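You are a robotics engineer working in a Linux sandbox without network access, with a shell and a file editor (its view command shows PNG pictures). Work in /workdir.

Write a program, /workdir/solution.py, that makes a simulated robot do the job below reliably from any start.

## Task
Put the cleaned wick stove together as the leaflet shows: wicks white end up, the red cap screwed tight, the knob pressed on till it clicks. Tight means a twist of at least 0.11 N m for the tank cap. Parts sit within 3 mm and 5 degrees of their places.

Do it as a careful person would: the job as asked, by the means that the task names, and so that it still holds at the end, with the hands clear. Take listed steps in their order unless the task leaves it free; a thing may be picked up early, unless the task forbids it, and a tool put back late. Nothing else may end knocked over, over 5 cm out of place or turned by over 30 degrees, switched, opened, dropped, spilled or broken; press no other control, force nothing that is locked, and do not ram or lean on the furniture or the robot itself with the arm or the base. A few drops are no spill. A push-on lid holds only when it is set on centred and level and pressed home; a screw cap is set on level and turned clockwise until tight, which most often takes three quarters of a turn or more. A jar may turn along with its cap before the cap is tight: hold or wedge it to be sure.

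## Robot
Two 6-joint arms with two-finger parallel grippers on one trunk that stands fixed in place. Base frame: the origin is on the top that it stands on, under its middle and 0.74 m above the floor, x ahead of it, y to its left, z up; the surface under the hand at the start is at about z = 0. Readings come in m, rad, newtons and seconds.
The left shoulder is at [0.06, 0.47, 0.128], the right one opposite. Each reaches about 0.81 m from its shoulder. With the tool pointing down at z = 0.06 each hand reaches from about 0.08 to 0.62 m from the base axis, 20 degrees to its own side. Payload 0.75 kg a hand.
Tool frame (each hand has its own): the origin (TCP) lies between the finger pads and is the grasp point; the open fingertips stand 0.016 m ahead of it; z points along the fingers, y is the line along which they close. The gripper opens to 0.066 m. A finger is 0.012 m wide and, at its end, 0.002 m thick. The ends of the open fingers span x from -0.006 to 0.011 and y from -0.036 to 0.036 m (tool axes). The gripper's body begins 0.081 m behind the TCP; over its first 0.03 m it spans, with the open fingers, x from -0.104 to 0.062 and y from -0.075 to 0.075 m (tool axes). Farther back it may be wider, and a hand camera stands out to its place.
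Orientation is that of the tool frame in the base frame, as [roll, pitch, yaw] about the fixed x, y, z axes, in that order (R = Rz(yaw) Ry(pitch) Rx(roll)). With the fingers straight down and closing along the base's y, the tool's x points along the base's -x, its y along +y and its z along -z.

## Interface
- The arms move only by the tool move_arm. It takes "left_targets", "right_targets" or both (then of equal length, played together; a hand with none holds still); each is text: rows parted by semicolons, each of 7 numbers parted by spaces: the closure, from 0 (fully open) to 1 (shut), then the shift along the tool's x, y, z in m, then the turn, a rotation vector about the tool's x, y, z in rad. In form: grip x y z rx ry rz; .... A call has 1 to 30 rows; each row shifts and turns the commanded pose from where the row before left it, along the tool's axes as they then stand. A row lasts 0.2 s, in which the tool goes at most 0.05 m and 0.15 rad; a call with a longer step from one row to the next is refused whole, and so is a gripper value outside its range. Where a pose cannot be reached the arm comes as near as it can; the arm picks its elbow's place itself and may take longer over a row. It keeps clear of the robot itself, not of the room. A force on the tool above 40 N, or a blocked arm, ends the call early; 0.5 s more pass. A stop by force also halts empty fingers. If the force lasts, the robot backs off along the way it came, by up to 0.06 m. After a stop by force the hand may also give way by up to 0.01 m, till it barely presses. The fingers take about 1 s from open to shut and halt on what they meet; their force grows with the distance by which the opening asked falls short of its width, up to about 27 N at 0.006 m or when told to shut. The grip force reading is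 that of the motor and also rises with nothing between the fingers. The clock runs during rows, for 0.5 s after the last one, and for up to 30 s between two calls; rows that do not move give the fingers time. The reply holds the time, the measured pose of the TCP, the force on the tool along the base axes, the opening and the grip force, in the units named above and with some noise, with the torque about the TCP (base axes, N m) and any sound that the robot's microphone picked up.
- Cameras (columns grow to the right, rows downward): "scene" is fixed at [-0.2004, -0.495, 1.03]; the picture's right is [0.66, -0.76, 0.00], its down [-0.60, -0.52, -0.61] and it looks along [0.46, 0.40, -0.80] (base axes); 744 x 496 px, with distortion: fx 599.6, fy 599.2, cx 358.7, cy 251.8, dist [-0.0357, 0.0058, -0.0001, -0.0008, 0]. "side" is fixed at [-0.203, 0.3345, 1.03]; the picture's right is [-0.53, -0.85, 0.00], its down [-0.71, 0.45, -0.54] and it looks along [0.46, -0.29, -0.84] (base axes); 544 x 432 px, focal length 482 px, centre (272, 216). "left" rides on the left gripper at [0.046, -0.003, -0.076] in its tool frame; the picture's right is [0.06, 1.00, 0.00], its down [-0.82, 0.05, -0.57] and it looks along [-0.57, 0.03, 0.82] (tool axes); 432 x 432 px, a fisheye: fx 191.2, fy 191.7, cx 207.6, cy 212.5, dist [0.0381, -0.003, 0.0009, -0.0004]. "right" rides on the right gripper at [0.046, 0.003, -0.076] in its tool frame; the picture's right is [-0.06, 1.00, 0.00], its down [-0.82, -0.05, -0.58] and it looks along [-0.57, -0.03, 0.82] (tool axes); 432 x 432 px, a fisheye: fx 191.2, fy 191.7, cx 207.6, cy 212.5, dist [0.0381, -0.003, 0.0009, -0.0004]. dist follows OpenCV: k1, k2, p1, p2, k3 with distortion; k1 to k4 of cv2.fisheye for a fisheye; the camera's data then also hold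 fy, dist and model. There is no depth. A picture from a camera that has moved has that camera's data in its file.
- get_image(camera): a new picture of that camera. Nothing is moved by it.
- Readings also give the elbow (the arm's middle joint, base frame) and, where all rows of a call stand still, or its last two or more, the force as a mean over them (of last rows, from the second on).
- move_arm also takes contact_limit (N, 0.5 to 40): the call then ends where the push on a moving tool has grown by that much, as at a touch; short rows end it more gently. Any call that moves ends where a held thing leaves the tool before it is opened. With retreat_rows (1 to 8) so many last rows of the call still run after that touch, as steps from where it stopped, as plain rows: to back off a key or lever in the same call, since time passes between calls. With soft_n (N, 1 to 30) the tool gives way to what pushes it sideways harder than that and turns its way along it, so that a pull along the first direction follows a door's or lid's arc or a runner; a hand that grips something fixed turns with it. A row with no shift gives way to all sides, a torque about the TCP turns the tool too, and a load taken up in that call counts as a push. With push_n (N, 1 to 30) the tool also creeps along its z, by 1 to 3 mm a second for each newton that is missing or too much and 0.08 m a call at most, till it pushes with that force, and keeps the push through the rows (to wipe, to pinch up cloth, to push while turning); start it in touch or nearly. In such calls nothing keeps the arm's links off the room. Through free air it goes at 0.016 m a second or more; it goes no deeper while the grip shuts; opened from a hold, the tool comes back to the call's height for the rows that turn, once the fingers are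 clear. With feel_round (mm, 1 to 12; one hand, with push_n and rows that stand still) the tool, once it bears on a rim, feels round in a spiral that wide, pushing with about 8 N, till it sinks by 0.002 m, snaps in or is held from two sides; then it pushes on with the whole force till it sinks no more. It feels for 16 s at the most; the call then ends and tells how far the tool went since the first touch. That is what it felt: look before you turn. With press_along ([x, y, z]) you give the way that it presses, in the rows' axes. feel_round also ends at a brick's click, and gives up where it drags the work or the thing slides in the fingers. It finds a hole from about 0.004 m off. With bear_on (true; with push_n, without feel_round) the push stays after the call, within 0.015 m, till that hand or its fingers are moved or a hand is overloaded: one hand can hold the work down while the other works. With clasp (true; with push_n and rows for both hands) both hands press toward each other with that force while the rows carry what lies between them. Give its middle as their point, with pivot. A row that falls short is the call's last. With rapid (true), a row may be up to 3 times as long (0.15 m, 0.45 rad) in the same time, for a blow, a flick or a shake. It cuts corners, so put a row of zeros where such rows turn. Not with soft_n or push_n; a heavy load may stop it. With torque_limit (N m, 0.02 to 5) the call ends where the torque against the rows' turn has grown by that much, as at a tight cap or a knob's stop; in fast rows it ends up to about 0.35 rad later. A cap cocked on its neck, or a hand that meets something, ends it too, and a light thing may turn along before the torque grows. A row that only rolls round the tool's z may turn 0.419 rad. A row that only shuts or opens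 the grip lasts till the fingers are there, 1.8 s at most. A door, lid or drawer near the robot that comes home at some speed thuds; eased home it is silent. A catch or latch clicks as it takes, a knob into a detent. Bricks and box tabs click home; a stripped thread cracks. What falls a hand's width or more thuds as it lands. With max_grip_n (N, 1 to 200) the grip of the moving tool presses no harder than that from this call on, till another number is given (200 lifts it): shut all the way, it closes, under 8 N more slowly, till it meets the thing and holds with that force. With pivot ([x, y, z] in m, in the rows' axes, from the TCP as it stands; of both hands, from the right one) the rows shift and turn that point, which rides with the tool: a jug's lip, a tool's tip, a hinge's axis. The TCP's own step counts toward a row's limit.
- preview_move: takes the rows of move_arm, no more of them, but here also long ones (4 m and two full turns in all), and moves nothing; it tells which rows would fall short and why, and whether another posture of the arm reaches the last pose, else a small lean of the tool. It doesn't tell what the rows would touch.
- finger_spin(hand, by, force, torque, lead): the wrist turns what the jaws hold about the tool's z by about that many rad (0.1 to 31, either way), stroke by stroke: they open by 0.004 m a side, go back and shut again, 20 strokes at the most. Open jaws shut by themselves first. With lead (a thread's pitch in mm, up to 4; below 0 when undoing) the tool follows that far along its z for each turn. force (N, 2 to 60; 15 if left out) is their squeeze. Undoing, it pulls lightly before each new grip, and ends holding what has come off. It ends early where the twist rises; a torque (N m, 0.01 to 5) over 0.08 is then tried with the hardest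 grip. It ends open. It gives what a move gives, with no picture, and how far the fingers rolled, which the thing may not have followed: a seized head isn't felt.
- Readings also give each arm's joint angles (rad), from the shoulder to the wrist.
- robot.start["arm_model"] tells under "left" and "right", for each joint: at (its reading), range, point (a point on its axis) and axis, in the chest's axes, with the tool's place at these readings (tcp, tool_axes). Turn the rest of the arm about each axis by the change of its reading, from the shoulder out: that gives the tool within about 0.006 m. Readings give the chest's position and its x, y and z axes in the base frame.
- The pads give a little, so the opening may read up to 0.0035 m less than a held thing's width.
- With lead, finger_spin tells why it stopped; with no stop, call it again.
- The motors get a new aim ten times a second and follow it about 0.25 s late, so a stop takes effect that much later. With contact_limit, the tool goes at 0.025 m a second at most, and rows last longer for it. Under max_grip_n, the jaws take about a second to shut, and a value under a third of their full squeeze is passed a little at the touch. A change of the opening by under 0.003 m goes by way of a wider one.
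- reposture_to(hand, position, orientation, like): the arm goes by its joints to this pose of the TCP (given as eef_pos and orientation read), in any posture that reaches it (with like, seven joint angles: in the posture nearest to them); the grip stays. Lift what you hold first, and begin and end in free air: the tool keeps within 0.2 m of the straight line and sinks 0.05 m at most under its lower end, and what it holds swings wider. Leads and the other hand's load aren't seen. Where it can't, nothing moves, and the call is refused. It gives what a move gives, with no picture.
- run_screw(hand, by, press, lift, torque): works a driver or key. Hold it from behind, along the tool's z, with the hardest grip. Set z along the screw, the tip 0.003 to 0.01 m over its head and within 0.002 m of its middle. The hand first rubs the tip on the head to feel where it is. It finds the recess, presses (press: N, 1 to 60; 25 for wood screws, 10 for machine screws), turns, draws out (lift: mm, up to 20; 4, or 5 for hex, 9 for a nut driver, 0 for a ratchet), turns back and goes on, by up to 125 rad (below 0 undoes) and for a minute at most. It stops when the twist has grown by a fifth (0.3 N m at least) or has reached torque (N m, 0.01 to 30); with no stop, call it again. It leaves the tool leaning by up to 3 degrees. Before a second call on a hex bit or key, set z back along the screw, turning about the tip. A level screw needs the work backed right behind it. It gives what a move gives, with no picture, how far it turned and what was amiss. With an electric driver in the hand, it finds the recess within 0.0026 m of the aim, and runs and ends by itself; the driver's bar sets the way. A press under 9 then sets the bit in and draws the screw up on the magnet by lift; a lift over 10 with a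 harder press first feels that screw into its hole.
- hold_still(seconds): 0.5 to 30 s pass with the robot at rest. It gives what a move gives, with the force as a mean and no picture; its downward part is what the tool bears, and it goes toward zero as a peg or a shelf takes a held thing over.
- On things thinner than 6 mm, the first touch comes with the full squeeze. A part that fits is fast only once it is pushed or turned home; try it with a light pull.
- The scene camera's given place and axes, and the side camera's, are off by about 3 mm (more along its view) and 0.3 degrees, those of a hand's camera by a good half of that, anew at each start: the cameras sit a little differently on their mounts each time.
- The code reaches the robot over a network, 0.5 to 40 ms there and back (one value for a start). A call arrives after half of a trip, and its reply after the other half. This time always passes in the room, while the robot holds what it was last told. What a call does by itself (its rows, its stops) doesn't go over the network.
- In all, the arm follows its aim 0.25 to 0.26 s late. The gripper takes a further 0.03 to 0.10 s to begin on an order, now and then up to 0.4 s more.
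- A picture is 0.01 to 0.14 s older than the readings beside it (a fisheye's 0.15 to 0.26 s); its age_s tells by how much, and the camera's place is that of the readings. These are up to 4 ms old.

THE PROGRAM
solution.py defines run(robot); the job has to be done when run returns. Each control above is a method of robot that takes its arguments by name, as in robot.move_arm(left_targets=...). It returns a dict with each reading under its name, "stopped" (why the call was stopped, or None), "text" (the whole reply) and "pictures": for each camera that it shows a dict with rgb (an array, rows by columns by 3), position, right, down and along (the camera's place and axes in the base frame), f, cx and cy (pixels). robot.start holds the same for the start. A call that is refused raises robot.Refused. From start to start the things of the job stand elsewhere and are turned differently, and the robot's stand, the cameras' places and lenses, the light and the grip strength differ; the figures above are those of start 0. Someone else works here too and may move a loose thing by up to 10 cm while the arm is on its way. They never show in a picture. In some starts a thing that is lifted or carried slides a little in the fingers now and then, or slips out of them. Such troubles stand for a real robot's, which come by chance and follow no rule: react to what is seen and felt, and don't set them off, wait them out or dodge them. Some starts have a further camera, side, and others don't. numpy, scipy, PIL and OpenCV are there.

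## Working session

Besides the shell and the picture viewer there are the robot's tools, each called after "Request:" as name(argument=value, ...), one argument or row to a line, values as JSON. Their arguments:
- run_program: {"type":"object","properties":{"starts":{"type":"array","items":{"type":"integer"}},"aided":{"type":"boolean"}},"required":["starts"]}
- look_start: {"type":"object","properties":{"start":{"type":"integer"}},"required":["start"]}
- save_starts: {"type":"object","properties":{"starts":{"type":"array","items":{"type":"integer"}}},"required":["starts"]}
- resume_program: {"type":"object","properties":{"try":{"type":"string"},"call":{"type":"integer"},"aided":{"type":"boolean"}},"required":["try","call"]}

Start 0 reads:
time: 0.0
left_eef_pos: [0.3581, 0.3639, 0.3022]
left_orientation: [3.137, -0.012, -3.142]
left_wrist_force: [0.0, -0.5, -0.1]
left_wrist_torque: [-0.01, -0.03, -0.02]
left_gripper_width: 0.066
left_gripper_force: 0.0
left_joint angles: [0.342, -0.106, 0.0, 1.443, 0.0, 1.819, 0.34]
left_elbow: [0.086, 0.4609, 0.4332]
right_eef_pos: [0.2865, -0.0324, 0.2437]
right_orientation: [-3.126, -0.009, -3.136]
right_wrist_force: [-0.5, -0.8, 0.6]
right_wrist_torque: [0.06, 0.02, -0.01]
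right_gripper_width: 0.066
right_gripper_force: 0.1
right_joint angles: [1.093, 0.569, 0.0, 0.681, 0.002, 1.909, 1.087]
right_elbow: [0.1581, -0.282, 0.349]
chest position: [-0.0001, -0.0, 0.1281]
chest axes: [[1.0, 0.0004, 0.0], [-0.0004, 1.0, 0.0], [0.0, 0.0, 1.0]]
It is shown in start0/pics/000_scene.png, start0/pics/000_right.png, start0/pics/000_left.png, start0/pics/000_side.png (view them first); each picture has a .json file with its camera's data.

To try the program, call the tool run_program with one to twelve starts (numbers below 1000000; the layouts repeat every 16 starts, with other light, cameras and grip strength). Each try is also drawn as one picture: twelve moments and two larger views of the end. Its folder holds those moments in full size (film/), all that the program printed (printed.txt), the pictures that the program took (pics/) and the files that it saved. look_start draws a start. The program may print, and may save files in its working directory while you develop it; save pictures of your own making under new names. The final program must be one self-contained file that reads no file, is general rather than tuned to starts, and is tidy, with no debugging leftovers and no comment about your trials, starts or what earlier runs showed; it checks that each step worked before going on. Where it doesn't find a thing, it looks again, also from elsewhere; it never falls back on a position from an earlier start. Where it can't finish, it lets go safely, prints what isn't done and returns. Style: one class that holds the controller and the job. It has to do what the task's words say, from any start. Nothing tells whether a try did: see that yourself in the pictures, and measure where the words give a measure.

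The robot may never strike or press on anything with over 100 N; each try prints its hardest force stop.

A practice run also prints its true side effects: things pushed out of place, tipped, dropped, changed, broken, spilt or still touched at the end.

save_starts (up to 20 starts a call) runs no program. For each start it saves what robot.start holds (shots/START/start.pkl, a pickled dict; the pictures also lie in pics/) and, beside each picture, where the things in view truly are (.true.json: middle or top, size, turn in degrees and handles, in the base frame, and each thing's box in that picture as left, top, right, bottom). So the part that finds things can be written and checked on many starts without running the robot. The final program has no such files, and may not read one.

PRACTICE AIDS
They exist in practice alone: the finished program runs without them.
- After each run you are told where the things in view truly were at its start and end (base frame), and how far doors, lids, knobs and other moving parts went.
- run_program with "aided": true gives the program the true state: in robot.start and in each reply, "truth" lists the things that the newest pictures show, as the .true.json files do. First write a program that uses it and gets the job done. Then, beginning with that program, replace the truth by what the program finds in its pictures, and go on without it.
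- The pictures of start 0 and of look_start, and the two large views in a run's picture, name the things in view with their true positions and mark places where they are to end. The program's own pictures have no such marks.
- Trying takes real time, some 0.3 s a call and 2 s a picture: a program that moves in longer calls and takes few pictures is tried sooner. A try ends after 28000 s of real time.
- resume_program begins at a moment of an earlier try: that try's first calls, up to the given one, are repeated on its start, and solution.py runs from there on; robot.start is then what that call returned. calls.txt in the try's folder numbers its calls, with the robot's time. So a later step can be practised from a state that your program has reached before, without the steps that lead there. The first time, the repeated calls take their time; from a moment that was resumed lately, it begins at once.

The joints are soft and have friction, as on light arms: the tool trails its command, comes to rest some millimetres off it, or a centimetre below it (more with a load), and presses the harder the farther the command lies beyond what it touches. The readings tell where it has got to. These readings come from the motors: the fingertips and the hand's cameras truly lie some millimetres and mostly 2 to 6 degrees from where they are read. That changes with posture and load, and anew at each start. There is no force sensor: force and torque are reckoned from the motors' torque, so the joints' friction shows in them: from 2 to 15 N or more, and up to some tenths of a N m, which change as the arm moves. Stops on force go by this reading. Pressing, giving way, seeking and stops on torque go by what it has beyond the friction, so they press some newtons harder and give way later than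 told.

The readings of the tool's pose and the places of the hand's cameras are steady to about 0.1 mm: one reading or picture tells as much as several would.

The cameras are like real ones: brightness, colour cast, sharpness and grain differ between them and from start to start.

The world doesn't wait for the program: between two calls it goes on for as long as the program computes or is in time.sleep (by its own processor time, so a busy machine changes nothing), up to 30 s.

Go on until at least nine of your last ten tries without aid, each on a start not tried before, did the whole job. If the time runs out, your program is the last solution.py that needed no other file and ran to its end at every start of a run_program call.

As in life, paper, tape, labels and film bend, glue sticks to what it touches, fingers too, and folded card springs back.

```bash
cd /workdir; ls -laR . | head -60; cat start0/pics/*.json; nproc; free -g; python3 -V; pip list 2>/dev/null
```

```text
.:
total 16
drwxr-xr-x  4 agent agent 4096 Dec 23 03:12 .
drwxr-xr-x 22 root  root  4096 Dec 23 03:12 ..
drwxr-xr-x  2 agent agent 4096 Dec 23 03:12 pics
drwxr-xr-x  3 agent agent 4096 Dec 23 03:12 start0

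./pics:
total 8
drwxr-xr-x 2 agent agent 4096 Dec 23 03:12 .
drwxr-xr-x 4 agent agent 4096 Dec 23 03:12 ..

./start0:
total 12
drwxr-xr-x 3 agent agent 4096 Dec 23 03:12 .
drwxr-xr-x 4 agent agent 4096 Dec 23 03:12 ..
drwxr-xr-x 2 agent agent 4096 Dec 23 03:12 pics

./start0/pics:
total 1480
drwxr-xr-x 2 agent agent   4096 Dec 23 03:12 .
drwxr-xr-x 3 agent agent   4096 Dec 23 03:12 ..
-rw-r--r-- 1 agent agent    273 Jan  1  1970 000_left.json
-rw-r--r-- 1 agent agent 258228 Jan  1  1970 000_left.png
-rw-r--r-- 1 agent agent    275 Jan  1  1970 000_right.json
-rw-r--r-- 1 agent agent 260847 Jan  1  1970 000_right.png
-rw-r--r-- 1 agent agent    276 Jan  1  1970 000_scene.json
-rw-r--r-- 1 agent agent 558263 Jan  1  1970 000_scene.png
-rw-r--r-- 1 agent agent    197 Jan  1  1970 000_side.json
-rw-r--r-- 1 agent agent 403645 Jan  1  1970 000_side.png
{"position": [0.3132, 0.3609, 0.3797], "right": [-0.0579, 0.9983, 0.0063], "down": [0.8238, 0.0441, 0.5651], "along": [0.5639, 0.0378, -0.825], "f": 191.2, "cx": 207.6, "cy": 212.5, "fy": 191.7, "dist": [0.0381, -0.003, 0.0009, -0.0004], "model": "fisheye", "age_s": 0.195}{"position": [0.2408, -0.0285, 0.3205], "right": [0.055, 0.9983, -0.0162], "down": [0.8216, -0.036, 0.5689], "along": [0.5673, -0.0445, -0.8223], "f": 191.2, "cx": 207.6, "cy": 212.5, "fy": 191.7, "dist": [0.0381, -0.003, 0.0009, -0.0004], "model": "fisheye", "age_s": 0.217}{"position": [-0.2004, -0.495, 1.03], "right": [0.6555, -0.7552, 0.0], "down": [-0.6004, -0.5211, -0.6066], "along": [0.4582, 0.3976, -0.795], "f": 599.6, "cx": 358.7, "cy": 251.8, "fy": 599.2, "dist": [-0.0357, 0.0058, -0.0001, -0.0008, 0], "model": "radial", "age_s": 0.043}{"position": [-0.203, 0.3345, 1.03], "right": [-0.5296, -0.8482, 0.0], "down": [-0.7144, 0.4461, -0.5392], "along": [0.4574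, -0.2856, -0.8422], "f": 482.2, "cx": 272.0, "cy": 216.0, "age_s": 0.048}2
               total        used        free      shared  buff/cache   available
Mem:               3           0           3           0           0           3
Swap:              0           0           0
Python 3.13.15
```

View /workdir/start0/pics/000_scene.png

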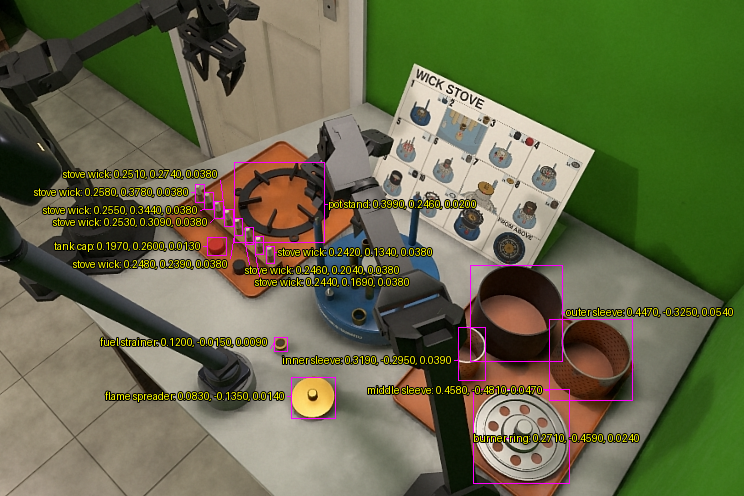

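View /workdir/start0/pics/000_right.png

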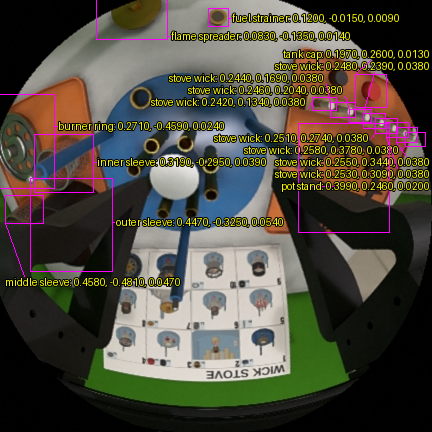

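View /workdir/start0/pics/000_left.png

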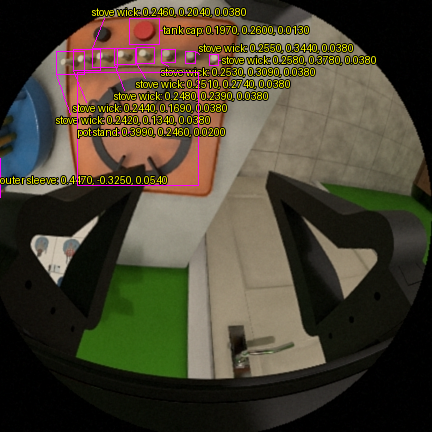

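View /workdir/start0/pics/000_side.png

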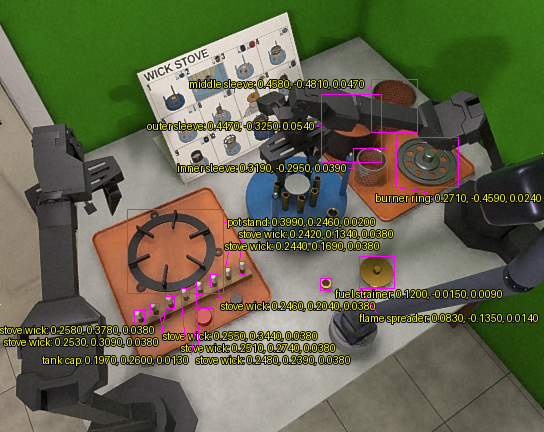

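Request:
save_starts(
  starts=[0,1,2,3,4,5,6,7,8,9,10,11,12,13,14,15],
)

```text
shots/0: start.pkl, pics/000_scene.true.json, pics/000_right.true.json, pics/000_left.true.json, pics/000_side.true.json
shots/1: start.pkl, pics/000_scene.true.json, pics/000_right.true.json, pics/000_left.true.json, pics/000_side.true.json
shots/2: start.pkl, pics/000_scene.true.json, pics/000_right.true.json, pics/000_left.true.json, pics/000_side.true.json
shots/3: start.pkl, pics/000_scene.true.json, pics/000_right.true.json, pics/000_left.true.json, pics/000_side.true.json
shots/4: start.pkl, pics/000_scene.true.json, pics/000_right.true.json, pics/000_left.true.json, pics/000_side.true.json
shots/5: start.pkl, pics/000_scene.true.json, pics/000_right.true.json, pics/000_left.true.json, pics/000_side.true.json
shots/6: start.pkl, pics/000_scene.true.json, pics/000_right.true.json, pics/000_left.true.json, pics/000_side.true.json
shots/7: start.pkl, pics/000_scene.true.json, pics/000_right.true.json, pics/000_left.true.json, pics/000_side.true.json
shots/8: start.pkl, pics/000_scene.true.json, pics/000_right.true.json, pics/000_left.true.json, pics/000_side.true.json
shots/9: start.pkl, pics/000_scene.true.json, pics/000_right.true.json, pics/000_left.true.json, pics/000_side.true.json
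shots/10: start.pkl, pics/000_scene.true.json, pics/000_right.true.json, pics/000_left.true.json, pics/000_side.true.json
shots/11: start.pkl, pics/000_scene.true.json, pics/000_right.true.json, pics/000_left.true.json, pics/000_side.true.json
shots/12: start.pkl, pics/000_scene.true.json, pics/000_right.true.json, pics/000_left.true.json, pics/000_side.true.json
shots/13: start.pkl, pics/000_scene.true.json, pics/000_right.true.json, pics/000_left.true.json, pics/000_side.true.json
shots/14: start.pkl, pics/000_scene.true.json, pics/000_right.true.json, pics/000_left.true.json, pics/000_side.true.json
shots/15: start.pkl, pics/000_scene.true.json, pics/000_right.true.json, pics/000_left.true.json, pics/000_side.true.json
```

```bash
cd /workdir; ls -R shots | head -40; cat shots/0/pics/*scene.true.json; python3 -c "
import numpy, scipy, cv2, PIL; print(numpy.__version__, scipy.__version__, cv2.__version__, PIL.__version__)"; python3 -c "import sys; print(sys.path)"; which gcc g++ cc
```

```text
shots:
0
1
10
11
12
13
14
15
2
3
4
5
6
7
8
9

shots/0:
pics
start.pkl

shots/0/pics:
000_left.json
000_left.png
000_left.true.json
000_right.json
000_right.png
000_right.true.json
000_scene.json
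000_scene.png
000_scene.true.json
000_side.json
000_side.png
000_side.true.json

shots/1:
pics
start.pkl

{"time_s": 0.0, "things": [{"name": "fuel strainer", "centre": [0.12, -0.015, 0.009], "size": [0.026, 0.026, 0.018], "yaw": 96.0, "tilt": 0, "foot_top_z": [0.0, 0.018], "box": [274, 337, 287, 351]}, {"name": "burner ring", "centre": [0.271, -0.459, 0.024], "size": [0.164, 0.164, 0.04], "yaw": -90.0, "tilt": 0, "foot_top_z": [0.004, 0.044], "box": [473, 389, 569, 483]}, {"name": "stove wick", "centre": [0.258, 0.378, 0.038], "size": [0.011, 0.011, 0.068], "yaw": -94.0, "tilt": 0, "foot_top_z": [0.004, 0.072], "box": [195, 184, 204, 202]}, {"name": "stove wick", "centre": [0.255, 0.344, 0.038], "size": [0.011, 0.011, 0.068], "yaw": -94.0, "tilt": 0, "foot_top_z": [0.004, 0.072], "box": [204, 192, 213, 209]}, {"name": "stove wick", "centre": [0.253, 0.309, 0.038], "size": [0.011, 0.011, 0.068], "yaw": -94.0, "tilt": 0, "foot_top_z": [0.004, 0.072], "box": [214, 201, 223, 218]}, {"name": "stove wick", "centre": [0.251, 0.274, 0.038], "size": [0.011, 0.011, 0.068], "yaw": -94.0, "tilt": 0, "foot_top_z": [0.004, 0.072], "box": [224, 209, 233, 226]}, {"name": "stove wick", "centre": [0.248, 0.239, 0.038], "size": [0.011, 0.011, 0.068], "yaw": -94.0, "tilt": 0, "foot_top_z": [0.004, 0.072], "box": [234, 218, 242, 235]}, {"name": "stove wick", "centre": [0.246, 0.204, 0.038], "size": [0.011, 0.011, 0.068], "yaw": -94.0, "tilt": 0, "foot_top_z": [0.004, 0.072], "box": [245, 227, 253, 244]}, {"name": "stove wick", "centre": [0.244, 0.169, 0.038], "size": [0.011, 0.011, 0.068], "yaw": -94.0, "tilt": 0, "foot_top_z": [0.004, 0.072], "box": [255, 236, 263, 254]}, {"name": "stove wick", "centre": [0.242, 0.134, 0.038], "size": [0.011, 0.011, 0.068], "yaw": -94.0, "tilt": 0, "foot_top_z":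 [0.004, 0.072], "box": [266, 246, 274, 263]}, {"name": "inner sleeve", "centre": [0.319, -0.295, 0.039], "size": [0.075, 0.075, 0.07], "yaw": -90.0, "tilt": 0, "foot_top_z": [0.004, 0.074], "box": [458, 327, 485, 380]}, {"name": "middle sleeve", "centre": [0.458, -0.481, 0.047], "size": [0.123, 0.123, 0.085], "yaw": -90.0, "tilt": 0, "foot_top_z": [0.004, 0.089], "box": [549, 319, 632, 400]}, {"name": "outer sleeve", "centre": [0.447, -0.325, 0.054], "size": [0.155, 0.155, 0.1], "yaw": -90.0, "tilt": 0, "foot_top_z": [0.004, 0.104], "box": [470, 265, 562, 361]}, {"name": "flame spreader", "centre": [0.083, -0.135, 0.014], "size": [0.08, 0.08, 0.027], "yaw": -34.0, "tilt": 0, "foot_top_z": [0.0, 0.027], "box": [291, 377, 335, 418]}, {"name": "pot stand", "centre": [0.399, 0.246, 0.02], "size": [0.218, 0.228, 0.032], "yaw": -94.0, "tilt": 0, "foot_top_z": [0.004, 0.036], "box": [234, 162, 324, 242]}, {"name": "tank cap", "centre": [0.197, 0.26, 0.013], "size": [0.036, 0.036, 0.018], "yaw": -94.0, "tilt": 0, "foot_top_z": [0.004, 0.022], "box": [207, 237, 226, 255]}]}2.3.5 1.16.1 4.12.0 12.3.0
which: no g++ in (/usr/local/sbin:/usr/local/bin:/usr/sbin:/usr/bin:/sbin:/bin)
which: no cc in (/usr/local/sbin:/usr/local/bin:/usr/sbin:/usr/bin:/sbin:/bin)
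```

```bash
cd /workdir; python3 -c "
import pickle, numpy as np
s=pickle.load(open('shots/0/start.pkl','rb'))
for k,v in s.items():
    if k=='pictures':
        for c,p in v.items(): print(c,{a:(b if a!='rgb' else b.shape) for a,b in p.items()})
    else: print(k,':',v)
"
for i in $(seq 0 15); do echo "== $i"; python3 - <<E
import json,glob
seen={}
for f in sorted(glob.glob('shots/$i/pics/*.true.json')):
    j=json.load(open(f))
    for k in j:
        if k not in('time_s','things'): print(k,j[k])
    for t in j['things']:
        t.pop('box',None)
        seen[(t['name'],tuple(t.get('centre',[])))]=t
for k in sorted(seen): 
    t=seen[k]; print(t['name'],t.get('centre'),t.get('size'),t.get('yaw'),t.get('tilt'),{a:b for a,b in t.items() if a not in ('name','centre','size','yaw','tilt','foot_top_z')})
E
done | head -90
```

```text
stopped : None
text : time: 0.0
left_eef_pos: [0.3581, 0.3639, 0.3022]
left_orientation: [3.137, -0.012, -3.142]
left_wrist_force: [0.0, -0.5, -0.1]
left_wrist_torque: [-0.01, -0.03, -0.02]
left_gripper_width: 0.066
left_gripper_force: 0.0
left_joint angles: [0.342, -0.106, 0.0, 1.443, 0.0, 1.819, 0.34]
left_elbow: [0.086, 0.4609, 0.4332]
right_eef_pos: [0.2865, -0.0324, 0.2437]
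right_orientation: [-3.126, -0.009, -3.136]
right_wrist_force: [-0.5, -0.8, 0.6]
right_wrist_torque: [0.06, 0.02, -0.01]
right_gripper_width: 0.066
right_gripper_force: 0.1
right_joint angles: [1.093, 0.569, 0.0, 0.681, 0.002, 1.909, 1.087]
right_elbow: [0.1581, -0.282, 0.349]
chest position: [-0.0001, -0.0, 0.1281]
chest axes: [[1.0, 0.0004, 0.0], [-0.0004, 1.0, 0.0], [0.0, 0.0, 1.0]]
time : 0.0
left_eef_pos : [0.3581, 0.3639, 0.3022]
left_orientation : [3.137, -0.012, -3.142]
left_wrist_force : [0.0, -0.5, -0.1]
left_wrist_torque : [-0.01, -0.03, -0.02]
left_gripper_width : 0.066
left_gripper_force : 0.0
left_joint angles : [0.342, -0.106, 0.0, 1.443, 0.0, 1.819, 0.34]
left_elbow : [0.086, 0.4609, 0.4332]
right_eef_pos : [0.2865, -0.0324, 0.2437]
right_orientation : [-3.126, -0.009, -3.136]
right_wrist_force : [-0.5, -0.8, 0.6]
right_wrist_torque : [0.06, 0.02, -0.01]
right_gripper_width : 0.066
right_gripper_force : 0.1
right_joint angles : [1.093, 0.569, 0.0, 0.681, 0.002, 1.909, 1.087]
right_elbow : [0.1581, -0.282, 0.349]
chest position : [-0.0001, -0.0, 0.1281]
chest axes : [[1.0, 0.0004, 0.0], [-0.0004, 1.0, 0.0], [0.0, 0.0, 1.0]]
scene {'position': array([-0.2004, -0.495 ,  1.03  ]), 'right': array([ 0.6555, -0.7552,  0.    ]), 'down': array([-0.6004, -0.5211, -0.6066]), 'along': array([ 0.4582,  0.3976, -0.795 ]), 'f': 599.6, 'cx': 358.7, 'cy': 251.8, 'fy': 599.2, 'dist': array([-0.0357,  0.0058, -0.0001, -0.0008,  0.    ]), 'model': 'radial', 'age_s': 0.043, 'rgb': (496, 744, 3)}
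right {'position': array([ 0.2408, -0.0285,  0.3205]), 'right': array([ 0.055 ,  0.9983, -0.0162]), 'down': array([ 0.8216, -0.036 ,  0.5689]), 'along': array([ 0.5673, -0.0445, -0.8223]), 'f': 191.2, 'cx': 207.6, 'cy': 212.5, 'fy': 191.7, 'dist': array([ 0.0381, -0.003 ,  0.0009, -0.0004]), 'model': 'fisheye', 'age_s': 0.217, 'rgb': (432, 432, 3)}
left {'position': array([0.3132, 0.3609, 0.3797]), 'right': array([-0.0579,  0.9983,  0.0063]), 'down': array([0.8238, 0.0441, 0.5651]), 'along': array([ 0.5639,  0.0378, -0.825 ]), 'f': 191.2, 'cx': 207.6, 'cy': 212.5, 'fy': 191.7, 'dist': array([ 0.0381, -0.003 ,  0.0009, -0.0004]), 'model': 'fisheye', 'age_s': 0.195, 'rgb': (432, 432, 3)}
side {'position': array([-0.203 ,  0.3345,  1.03  ]), 'right': array([-0.5296, -0.8482,  0.    ]), 'down': array([-0.7144,  0.4461, -0.5392]), 'along': array([ 0.4574, -0.2856, -0.8422]), 'f': 482.2, 'cx': 272.0, 'cy': 216.0, 'age_s': 0.048, 'rgb': (432, 544, 3)}
arm_model : {'left': {'at': [0.34261, -0.10594, 0.0, 1.44374, -0.0007, 1.81793, 0.34051], 'range': [[-3.05433, 3.05433], [-1.81514, 1.22173], [0.0, 0.0], [0.03491, 3.10669], [-3.05433, 3.05433], [-1.8326, 2.19911], [-3.05433, 3.05433]], 'point': [[0.06, 0.47, -0.048], [0.06, 0.47, 0.0], [0.06, 0.47, 0.0], [0.0859, 0.4608, 0.3047], [0.2692, 0.3954, 0.3508], [0.3608, 0.3627, 0.3739], [0.3594, 0.3632, 0.2692]], 'axis': [[0.0, 0.0, -1.0], [0.336, 0.9419, 0.0], [0.0, 0.0, 0.0], [0.336, 0.9419, 0.0], [-0.9164, 0.3269, -0.2308], [0.3359, 0.9419, 0.0006], [0.0132, -0.0054, 0.9999]], 'slides': [False, False, False, False, False, False, False], 'tcp': [0.3583, 0.3637, 0.1742], 'tool_axes': [[-0.9999, 0.0011, 0.0124], [0.0012, 1.0, 0.0053], [-0.0124, 0.0054, -0.9999]]}, 'right': {'at': [1.09258, 0.56915, 0.0, 0.68033, 0.00087, 1.91026, 1.08664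], 'range': [[-3.05433, 3.05433], [-1.81514, 1.22173], [0.0, 0.0], [0.03491, 3.10669], [-3.05433, 3.05433], [-1.8326, 2.19911], [-3.05433, 3.05433]], 'point': [[0.06, -0.47, -0.048], [0.06, -0.47, 0.0], [0.06, -0.47, 0.0], [0.1575, -0.2819, 0.2206], [0.2448, -0.1134, 0.2838], [0.2885, -0.0292, 0.3153], [0.2875, -0.0308, 0.2106]], 'axis': [[0.0, 0.0, 1.0], [-0.8878, 0.4602, 0.0], [0.0, 0.0, 0.0], [-0.8878, 0.4602, 0.0], [0.4367, 0.8424, 0.3157], [-0.888, 0.4599, 0.0009], [-0.0092, -0.0158, -0.9998]], 'slides': [False, False, False, False, False, False, False], 'tcp': [0.2867, -0.0323, 0.1156], 'tool_axes': [[-1.0, -0.0053, 0.0085], [-0.0055, 0.9999, -0.0158], [-0.0084, -0.0158, -0.9998]]}}
== 0
burner ring [0.271, -0.459, 0.024] [0.164, 0.164, 0.04] -90.0 0 {}
flame spreader [0.083, -0.135, 0.014] [0.08, 0.08, 0.027] -34.0 0 {}
fuel strainer [0.12, -0.015, 0.009] [0.026, 0.026, 0.018] 96.0 0 {}
inner sleeve [0.319, -0.295, 0.039] [0.075, 0.075, 0.07] -90.0 0 {}
middle sleeve [0.458, -0.481, 0.047] [0.123, 0.123, 0.085] -90.0 0 {}
outer sleeve [0.447, -0.325, 0.054] [0.155, 0.155, 0.1] -90.0 0 {}
pot stand [0.399, 0.246, 0.02] [0.218, 0.228, 0.032] -94.0 0 {}
stove wick [0.242, 0.134, 0.038] [0.011, 0.011, 0.068] -94.0 0 {}
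stove wick [0.244, 0.169, 0.038] [0.011, 0.011, 0.068] -94.0 0 {}
stove wick [0.246, 0.204, 0.038] [0.011, 0.011, 0.068] -94.0 0 {}
stove wick [0.248, 0.239, 0.038] [0.011, 0.011, 0.068] -94.0 0 {}
stove wick [0.251, 0.274, 0.038] [0.011, 0.011, 0.068] -94.0 0 {}
stove wick [0.253, 0.309, 0.038] [0.011, 0.011, 0.068] -94.0 0 {}
stove wick [0.255, 0.344, 0.038] [0.011, 0.011, 0.068] -94.0 0 {}
stove wick [0.258, 0.378, 0.038] [0.011, 0.011, 0.068] -94.0 0 {}
tank cap [0.197, 0.26, 0.013] [0.036, 0.036, 0.018] -94.0 0 {}
== 1
burner ring [0.236, -0.471, 0.024] [0.164, 0.164, 0.04] -88.0 0 {}
flame spreader [0.188, -0.308, 0.018] [0.08, 0.08, 0.027] -88.0 0 {}
fuel strainer [0.222, 0.455, 0.009] [0.026, 0.026, 0.018] 112.0 0 {}
inner sleeve [0.134, -0.161, 0.035] [0.075, 0.075, 0.07] 99.0 0 {}
middle sleeve [0.424, -0.488, 0.047] [0.123, 0.123, 0.085] -88.0 0 {}
outer sleeve [0.408, -0.332, 0.054] [0.155, 0.155, 0.1] -88.0 0 {}
pot stand [0.413, 0.245, 0.02] [0.218, 0.228, 0.032] -90.0 0 {}
stove wick [0.263, 0.122, 0.038] [0.011, 0.011, 0.068] -90.0 0 {}
stove wick [0.263, 0.157, 0.038] [0.011, 0.011, 0.068] -90.0 0 {}
stove wick [0.263, 0.192, 0.038] [0.011, 0.011, 0.068] -90.0 0 {}
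stove wick [0.263, 0.227, 0.038] [0.011, 0.011, 0.068] -90.0 0 {}
stove wick [0.263, 0.262, 0.038] [0.011, 0.011, 0.068] -90.0 0 {}
stove wick [0.263, 0.297, 0.038] [0.011, 0.011, 0.068] -90.0 0 {}
stove wick [0.263, 0.332, 0.038] [0.011, 0.011, 0.068] -90.0 0 {}
stove wick [0.263, 0.367, 0.038] [0.011, 0.011, 0.068] -90.0 0 {}
tank cap [0.222, 0.247, 0.013] [0.036, 0.036, 0.018] -18.0 0 {}
== 2
burner ring [0.24, -0.475, 0.024] [0.164, 0.164, 0.04] -87.0 0 {}
flame spreader [0.12, -0.149, 0.014] [0.08, 0.08, 0.027] 70.0 0 {}
fuel strainer [0.226, 0.37, 0.013] [0.026, 0.026, 0.018] -164.0 0 {}
inner sleeve [0.278, -0.309, 0.039] [0.075, 0.075, 0.07] -87.0 0 {}
middle sleeve [0.427, -0.487, 0.047] [0.123, 0.123, 0.085] -87.0 0 {}
outer sleeve [0.408, -0.331, 0.054] [0.155, 0.155, 0.1] -87.0 0 {}
pot stand [0.413, 0.245, 0.02] [0.218, 0.228, 0.032] -90.0 0 {}
stove wick [0.263, 0.123, 0.038] [0.011, 0.011, 0.068] -90.0 0 {}
stove wick [0.263, 0.158, 0.038] [0.011, 0.011, 0.068] -90.0 0 {}
stove wick [0.263, 0.193, 0.038] [0.011, 0.011, 0.068] -90.0 0 {}
stove wick [0.263, 0.228, 0.038] [0.011, 0.011, 0.068] -90.0 0 {}
stove wick [0.263, 0.263, 0.038] [0.011, 0.011, 0.068] -90.0 0 {}
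stove wick [0.263, 0.298, 0.038] [0.011, 0.011, 0.068] -90.0 0 {}
stove wick [0.263, 0.333, 0.038] [0.011, 0.011, 0.068] -90.0 0 {}
stove wick [0.263, 0.368, 0.038] [0.011, 0.011, 0.068] -90.0 0 {}
tank cap [0.21, 0.245, 0.013] [0.036, 0.036, 0.018] -90.0 0 {}
== 3
burner ring [0.246, -0.493, 0.024] [0.164, 0.164, 0.04] -94.0 0 {}
flame spreader [0.137, -0.161, 0.014] [0.08, 0.08, 0.027] -46.0 0 {}
fuel strainer [0.135, 0.236, 0.009] [0.026, 0.026, 0.018] -169.0 0 {}
inner sleeve [0.305, -0.333, 0.039] [0.075, 0.075, 0.07] -94.0 0 {}
middle sleeve [0.431, -0.528, 0.047] [0.123, 0.123, 0.085] -94.0 0 {}
outer sleeve [0.431, -0.372, 0.054] [0.155, 0.155, 0.1] -94.0 0 {}
pot stand [0.413, 0.245, 0.02] [0.218, 0.228, 0.032] -90.0 0 {}
stove wick [0.263, 0.122, 0.038] [0.011, 0.011, 0.068] -90.0 0 {}
stove wick [0.263, 0.157, 0.038] [0.011, 0.011, 0.068] -90.0 0 {}
stove wick [0.263, 0.192, 0.038] [0.011, 0.011, 0.068] -90.0 0 {}
stove wick [0.263, 0.227, 0.038] [0.011, 0.011, 0.068] -90.0 0 {}
stove wick [0.263, 0.262, 0.038] [0.011, 0.011, 0.068] -90.0 0 {}
stove wick [0.263, 0.297, 0.038] [0.011, 0.011, 0.068] -90.0 0 {}
stove wick [0.263, 0.332, 0.038] [0.011, 0.011, 0.068] -90.0 0 {}
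stove wick [0.263, 0.367, 0.038] [0.011, 0.011, 0.068] -90.0 0 {}
tank cap [0.21, 0.245, 0.013] [0.036, 0.036, 0.018] -90.0 0 {}
== 4
burner ring [0.251, -0.485, 0.024] [0.164, 0.164, 0.04] -94.0 0 {}
flame spreader [0.219, -0.319, 0.018] [0.08, 0.08, 0.027] -94.0 0 {}
fuel strainer [0.305, 0.418, 0.009] [0.026, 0.026, 0.018] -130.0 0 {}
inner sleeve [0.122, -0.088, 0.035] [0.075, 0.075, 0.07] -165.0 0 {}
middle sleeve [0.436, -0.521, 0.047] [0.123, 0.123, 0.085] -94.0 0 {}
outer sleeve [0.436, -0.364, 0.054] [0.155, 0.155, 0.1] -94.0 0 {}
pot stand [0.413, 0.245, 0.02] [0.218, 0.228, 0.032] -90.0 0 {}
stove wick [0.263, 0.122, 0.038] [0.011, 0.011, 0.068] -90.0 0 {}
stove wick [0.263, 0.157, 0.038] [0.011, 0.011, 0.068] -90.0 0 {}
stove wick [0.263, 0.192, 0.038] [0.011, 0.011, 0.068] -90.0 0 {}
stove wick [0.263, 0.227, 0.038] [0.011, 0.011, 0.068] -90.0 0 {}
stove wick [0.263, 0.262, 0.038] [0.011, 0.011, 0.068] -90.0 0 {}
stove wick [0.263, 0.297, 0.038] [0.011, 0.011, 0.068] -90.0 0 {}
stove wick [0.263, 0.332, 0.038] [0.011, 0.011, 0.068] -90.0 0 {}
stove wick [0.263, 0.367, 0.038] [0.011, 0.011, 0.068] -90.0 0 {}
tank cap [0.21, 0.245, 0.013] [0.036, 0.036, 0.018] -90.0 0 {}
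== 5
burner ring [0.271, -0.459, 0.024] [0.164, 0.164, 0.04] -90.0 0 {}
flame spreader [0.128, -0.208, 0.014] [0.08, 0.08, 0.027] 163.0 0 {}
fuel strainer [0.31, 0.454, 0.009] [0.026, 0.026, 0.018] -127.0 0 {}
inner sleeve [0.135, -0.03, 0.035] [0.075, 0.075, 0.07] 135.0 0 {}
```

```bash
cd /workdir; mkdir -p v; python3 - <<E
import pickle, numpy as np, cv2
ims=[]
for i in range(16):
    s=pickle.load(open(f'shots/{i}/start.pkl','rb'))
    print(i,[(c,p['rgb'].shape,np.round(p['position'],2).tolist(), round(p['f'])) for c,p in s['pictures'].items()])
    ims.append(cv2.resize(s['pictures']['scene']['rgb'][...,::-1],(744,496)))
for k in range(4):
    a=ims[4*k:4*k+4]
    cv2.imwrite(f'v/scenes{k}.png',np.vstack([np.hstack(a[:2]),np.hstack(a[2:])]))
E
```

```text
0 [('scene', (496, 744, 3), [-0.2, -0.5, 1.03], 600), ('right', (432, 432, 3), [0.24, -0.03, 0.32], 191), ('left', (432, 432, 3), [0.31, 0.36, 0.38], 191), ('side', (432, 544, 3), [-0.2, 0.33, 1.03], 482)]
1 [('scene', (496, 744, 3), [0.65, 0.52, 0.97], 577), ('right', (432, 432, 3), [0.35, -0.47, 0.28], 191), ('left', (432, 432, 3), [0.26, 0.29, 0.41], 191), ('side', (432, 544, 3), [-0.09, -0.23, 1.15], 432)]
2 [('scene', (496, 744, 3), [0.42, 0.78, 0.67], 558), ('right', (432, 432, 3), [0.24, -0.01, 0.32], 191), ('left', (432, 432, 3), [0.26, 0.28, 0.35], 191), ('side', (432, 544, 3), [0.09, -0.35, 1.14], 436)]
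3 [('scene', (496, 744, 3), [-0.14, 0.49, 0.97], 498), ('right', (432, 432, 3), [0.35, -0.47, 0.28], 191), ('left', (432, 432, 3), [0.3, 0.4, 0.41], 191), ('side', (432, 544, 3), [0.01, 1.23, 1.36], 594)]
4 [('scene', (496, 744, 3), [0.01, 0.46, 1.01], 472), ('right', (432, 432, 3), [0.35, -0.47, 0.28], 191), ('left', (432, 432, 3), [0.22, 0.32, 0.44], 191), ('side', (432, 544, 3), [0.53, 0.68, 1.31], 580)]
5 [('scene', (496, 744, 3), [-0.06, 0.46, 1.01], 516), ('right', (432, 432, 3), [0.35, -0.47, 0.28], 191), ('left', (432, 432, 3), [0.24, 0.3, 0.41], 191), ('side', (432, 544, 3), [0.54, 1.39, 1.22], 594)]
6 [('scene', (496, 744, 3), [-0.15, 0.42, 1.01], 537), ('right', (432, 432, 3), [0.24, -0.01, 0.32], 191), ('left', (432, 432, 3), [0.31, 0.47, 0.38], 191), ('side', (432, 544, 3), [-0.46, 0.75, 1.6], 594)]
7 [('scene', (496, 744, 3), [-0.26, 0.58, 0.67], 664), ('right', (432, 432, 3), [0.24, -0.03, 0.34], 191), ('left', (432, 432, 3), [0.32, 0.32, 0.32], 191), ('side', (432, 544, 3), [-0.67, 1.09, 1.03], 594)]
8 [('scene', (496, 744, 3), [0.21, 0.62, 0.97], 440), ('right', (432, 432, 3), [0.35, -0.47, 0.28], 191), ('left', (432, 432, 3), [0.24, 0.3, 0.42], 191), ('side', (432, 544, 3), [-0.13, -0.4, 1.46], 594)]
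9 [('scene', (496, 744, 3), [0.65, 1.1, 0.88], 664), ('right', (432, 432, 3), [0.35, -0.47, 0.28], 191), ('left', (432, 432, 3), [0.3, 0.35, 0.35], 191), ('side', (432, 544, 3), [-0.04, 0.57, 0.97], 437)]
10 [('scene', (496, 744, 3), [-0.24, 0.38, 0.99], 455), ('right', (432, 432, 3), [0.24, -0.01, 0.32], 191), ('left', (432, 432, 3), [0.25, 0.29, 0.4], 191), ('side', (432, 544, 3), [0.53, 0.59, 0.87], 451)]
11 [('scene', (496, 744, 3), [-0.44, 0.51, 0.77], 664), ('right', (432, 432, 3), [0.35, -0.47, 0.28], 191), ('left', (432, 432, 3), [0.23, 0.22, 0.39], 191), ('side', (432, 544, 3), [-0.89, 0.94, 1.19], 594)]
12 [('scene', (496, 744, 3), [0.67, 0.49, 0.88], 537), ('right', (432, 432, 3), [0.35, -0.47, 0.28], 191), ('left', (432, 432, 3), [0.26, 0.28, 0.4], 191), ('side', (432, 544, 3), [-0.13, 0.48, 0.99], 356)]
13 [('scene', (496, 744, 3), [-0.12, 0.45, 0.95], 441), ('right', (432, 432, 3), [0.24, -0.02, 0.32], 191), ('left', (432, 432, 3), [0.32, 0.33, 0.32], 191), ('side', (432, 544, 3), [0.49, 1.05, 0.84], 594)]
14 [('scene', (496, 744, 3), [-0.25, 1.39, 1.15], 664), ('right', (432, 432, 3), [0.35, -0.47, 0.28], 191), ('left', (432, 432, 3), [0.29, 0.44, 0.35], 191), ('side', (432, 544, 3), [-0.04, 0.79, 0.75], 452)]
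15 [('scene', (496, 744, 3), [-0.41, 0.55, 0.72], 664), ('right', (432, 432, 3), [0.24, -0.01, 0.32], 191), ('left', (432, 432, 3), [0.26, 0.28, 0.42], 191), ('side', (432, 544, 3), [0.67, 0.99, 0.9], 594)]
```

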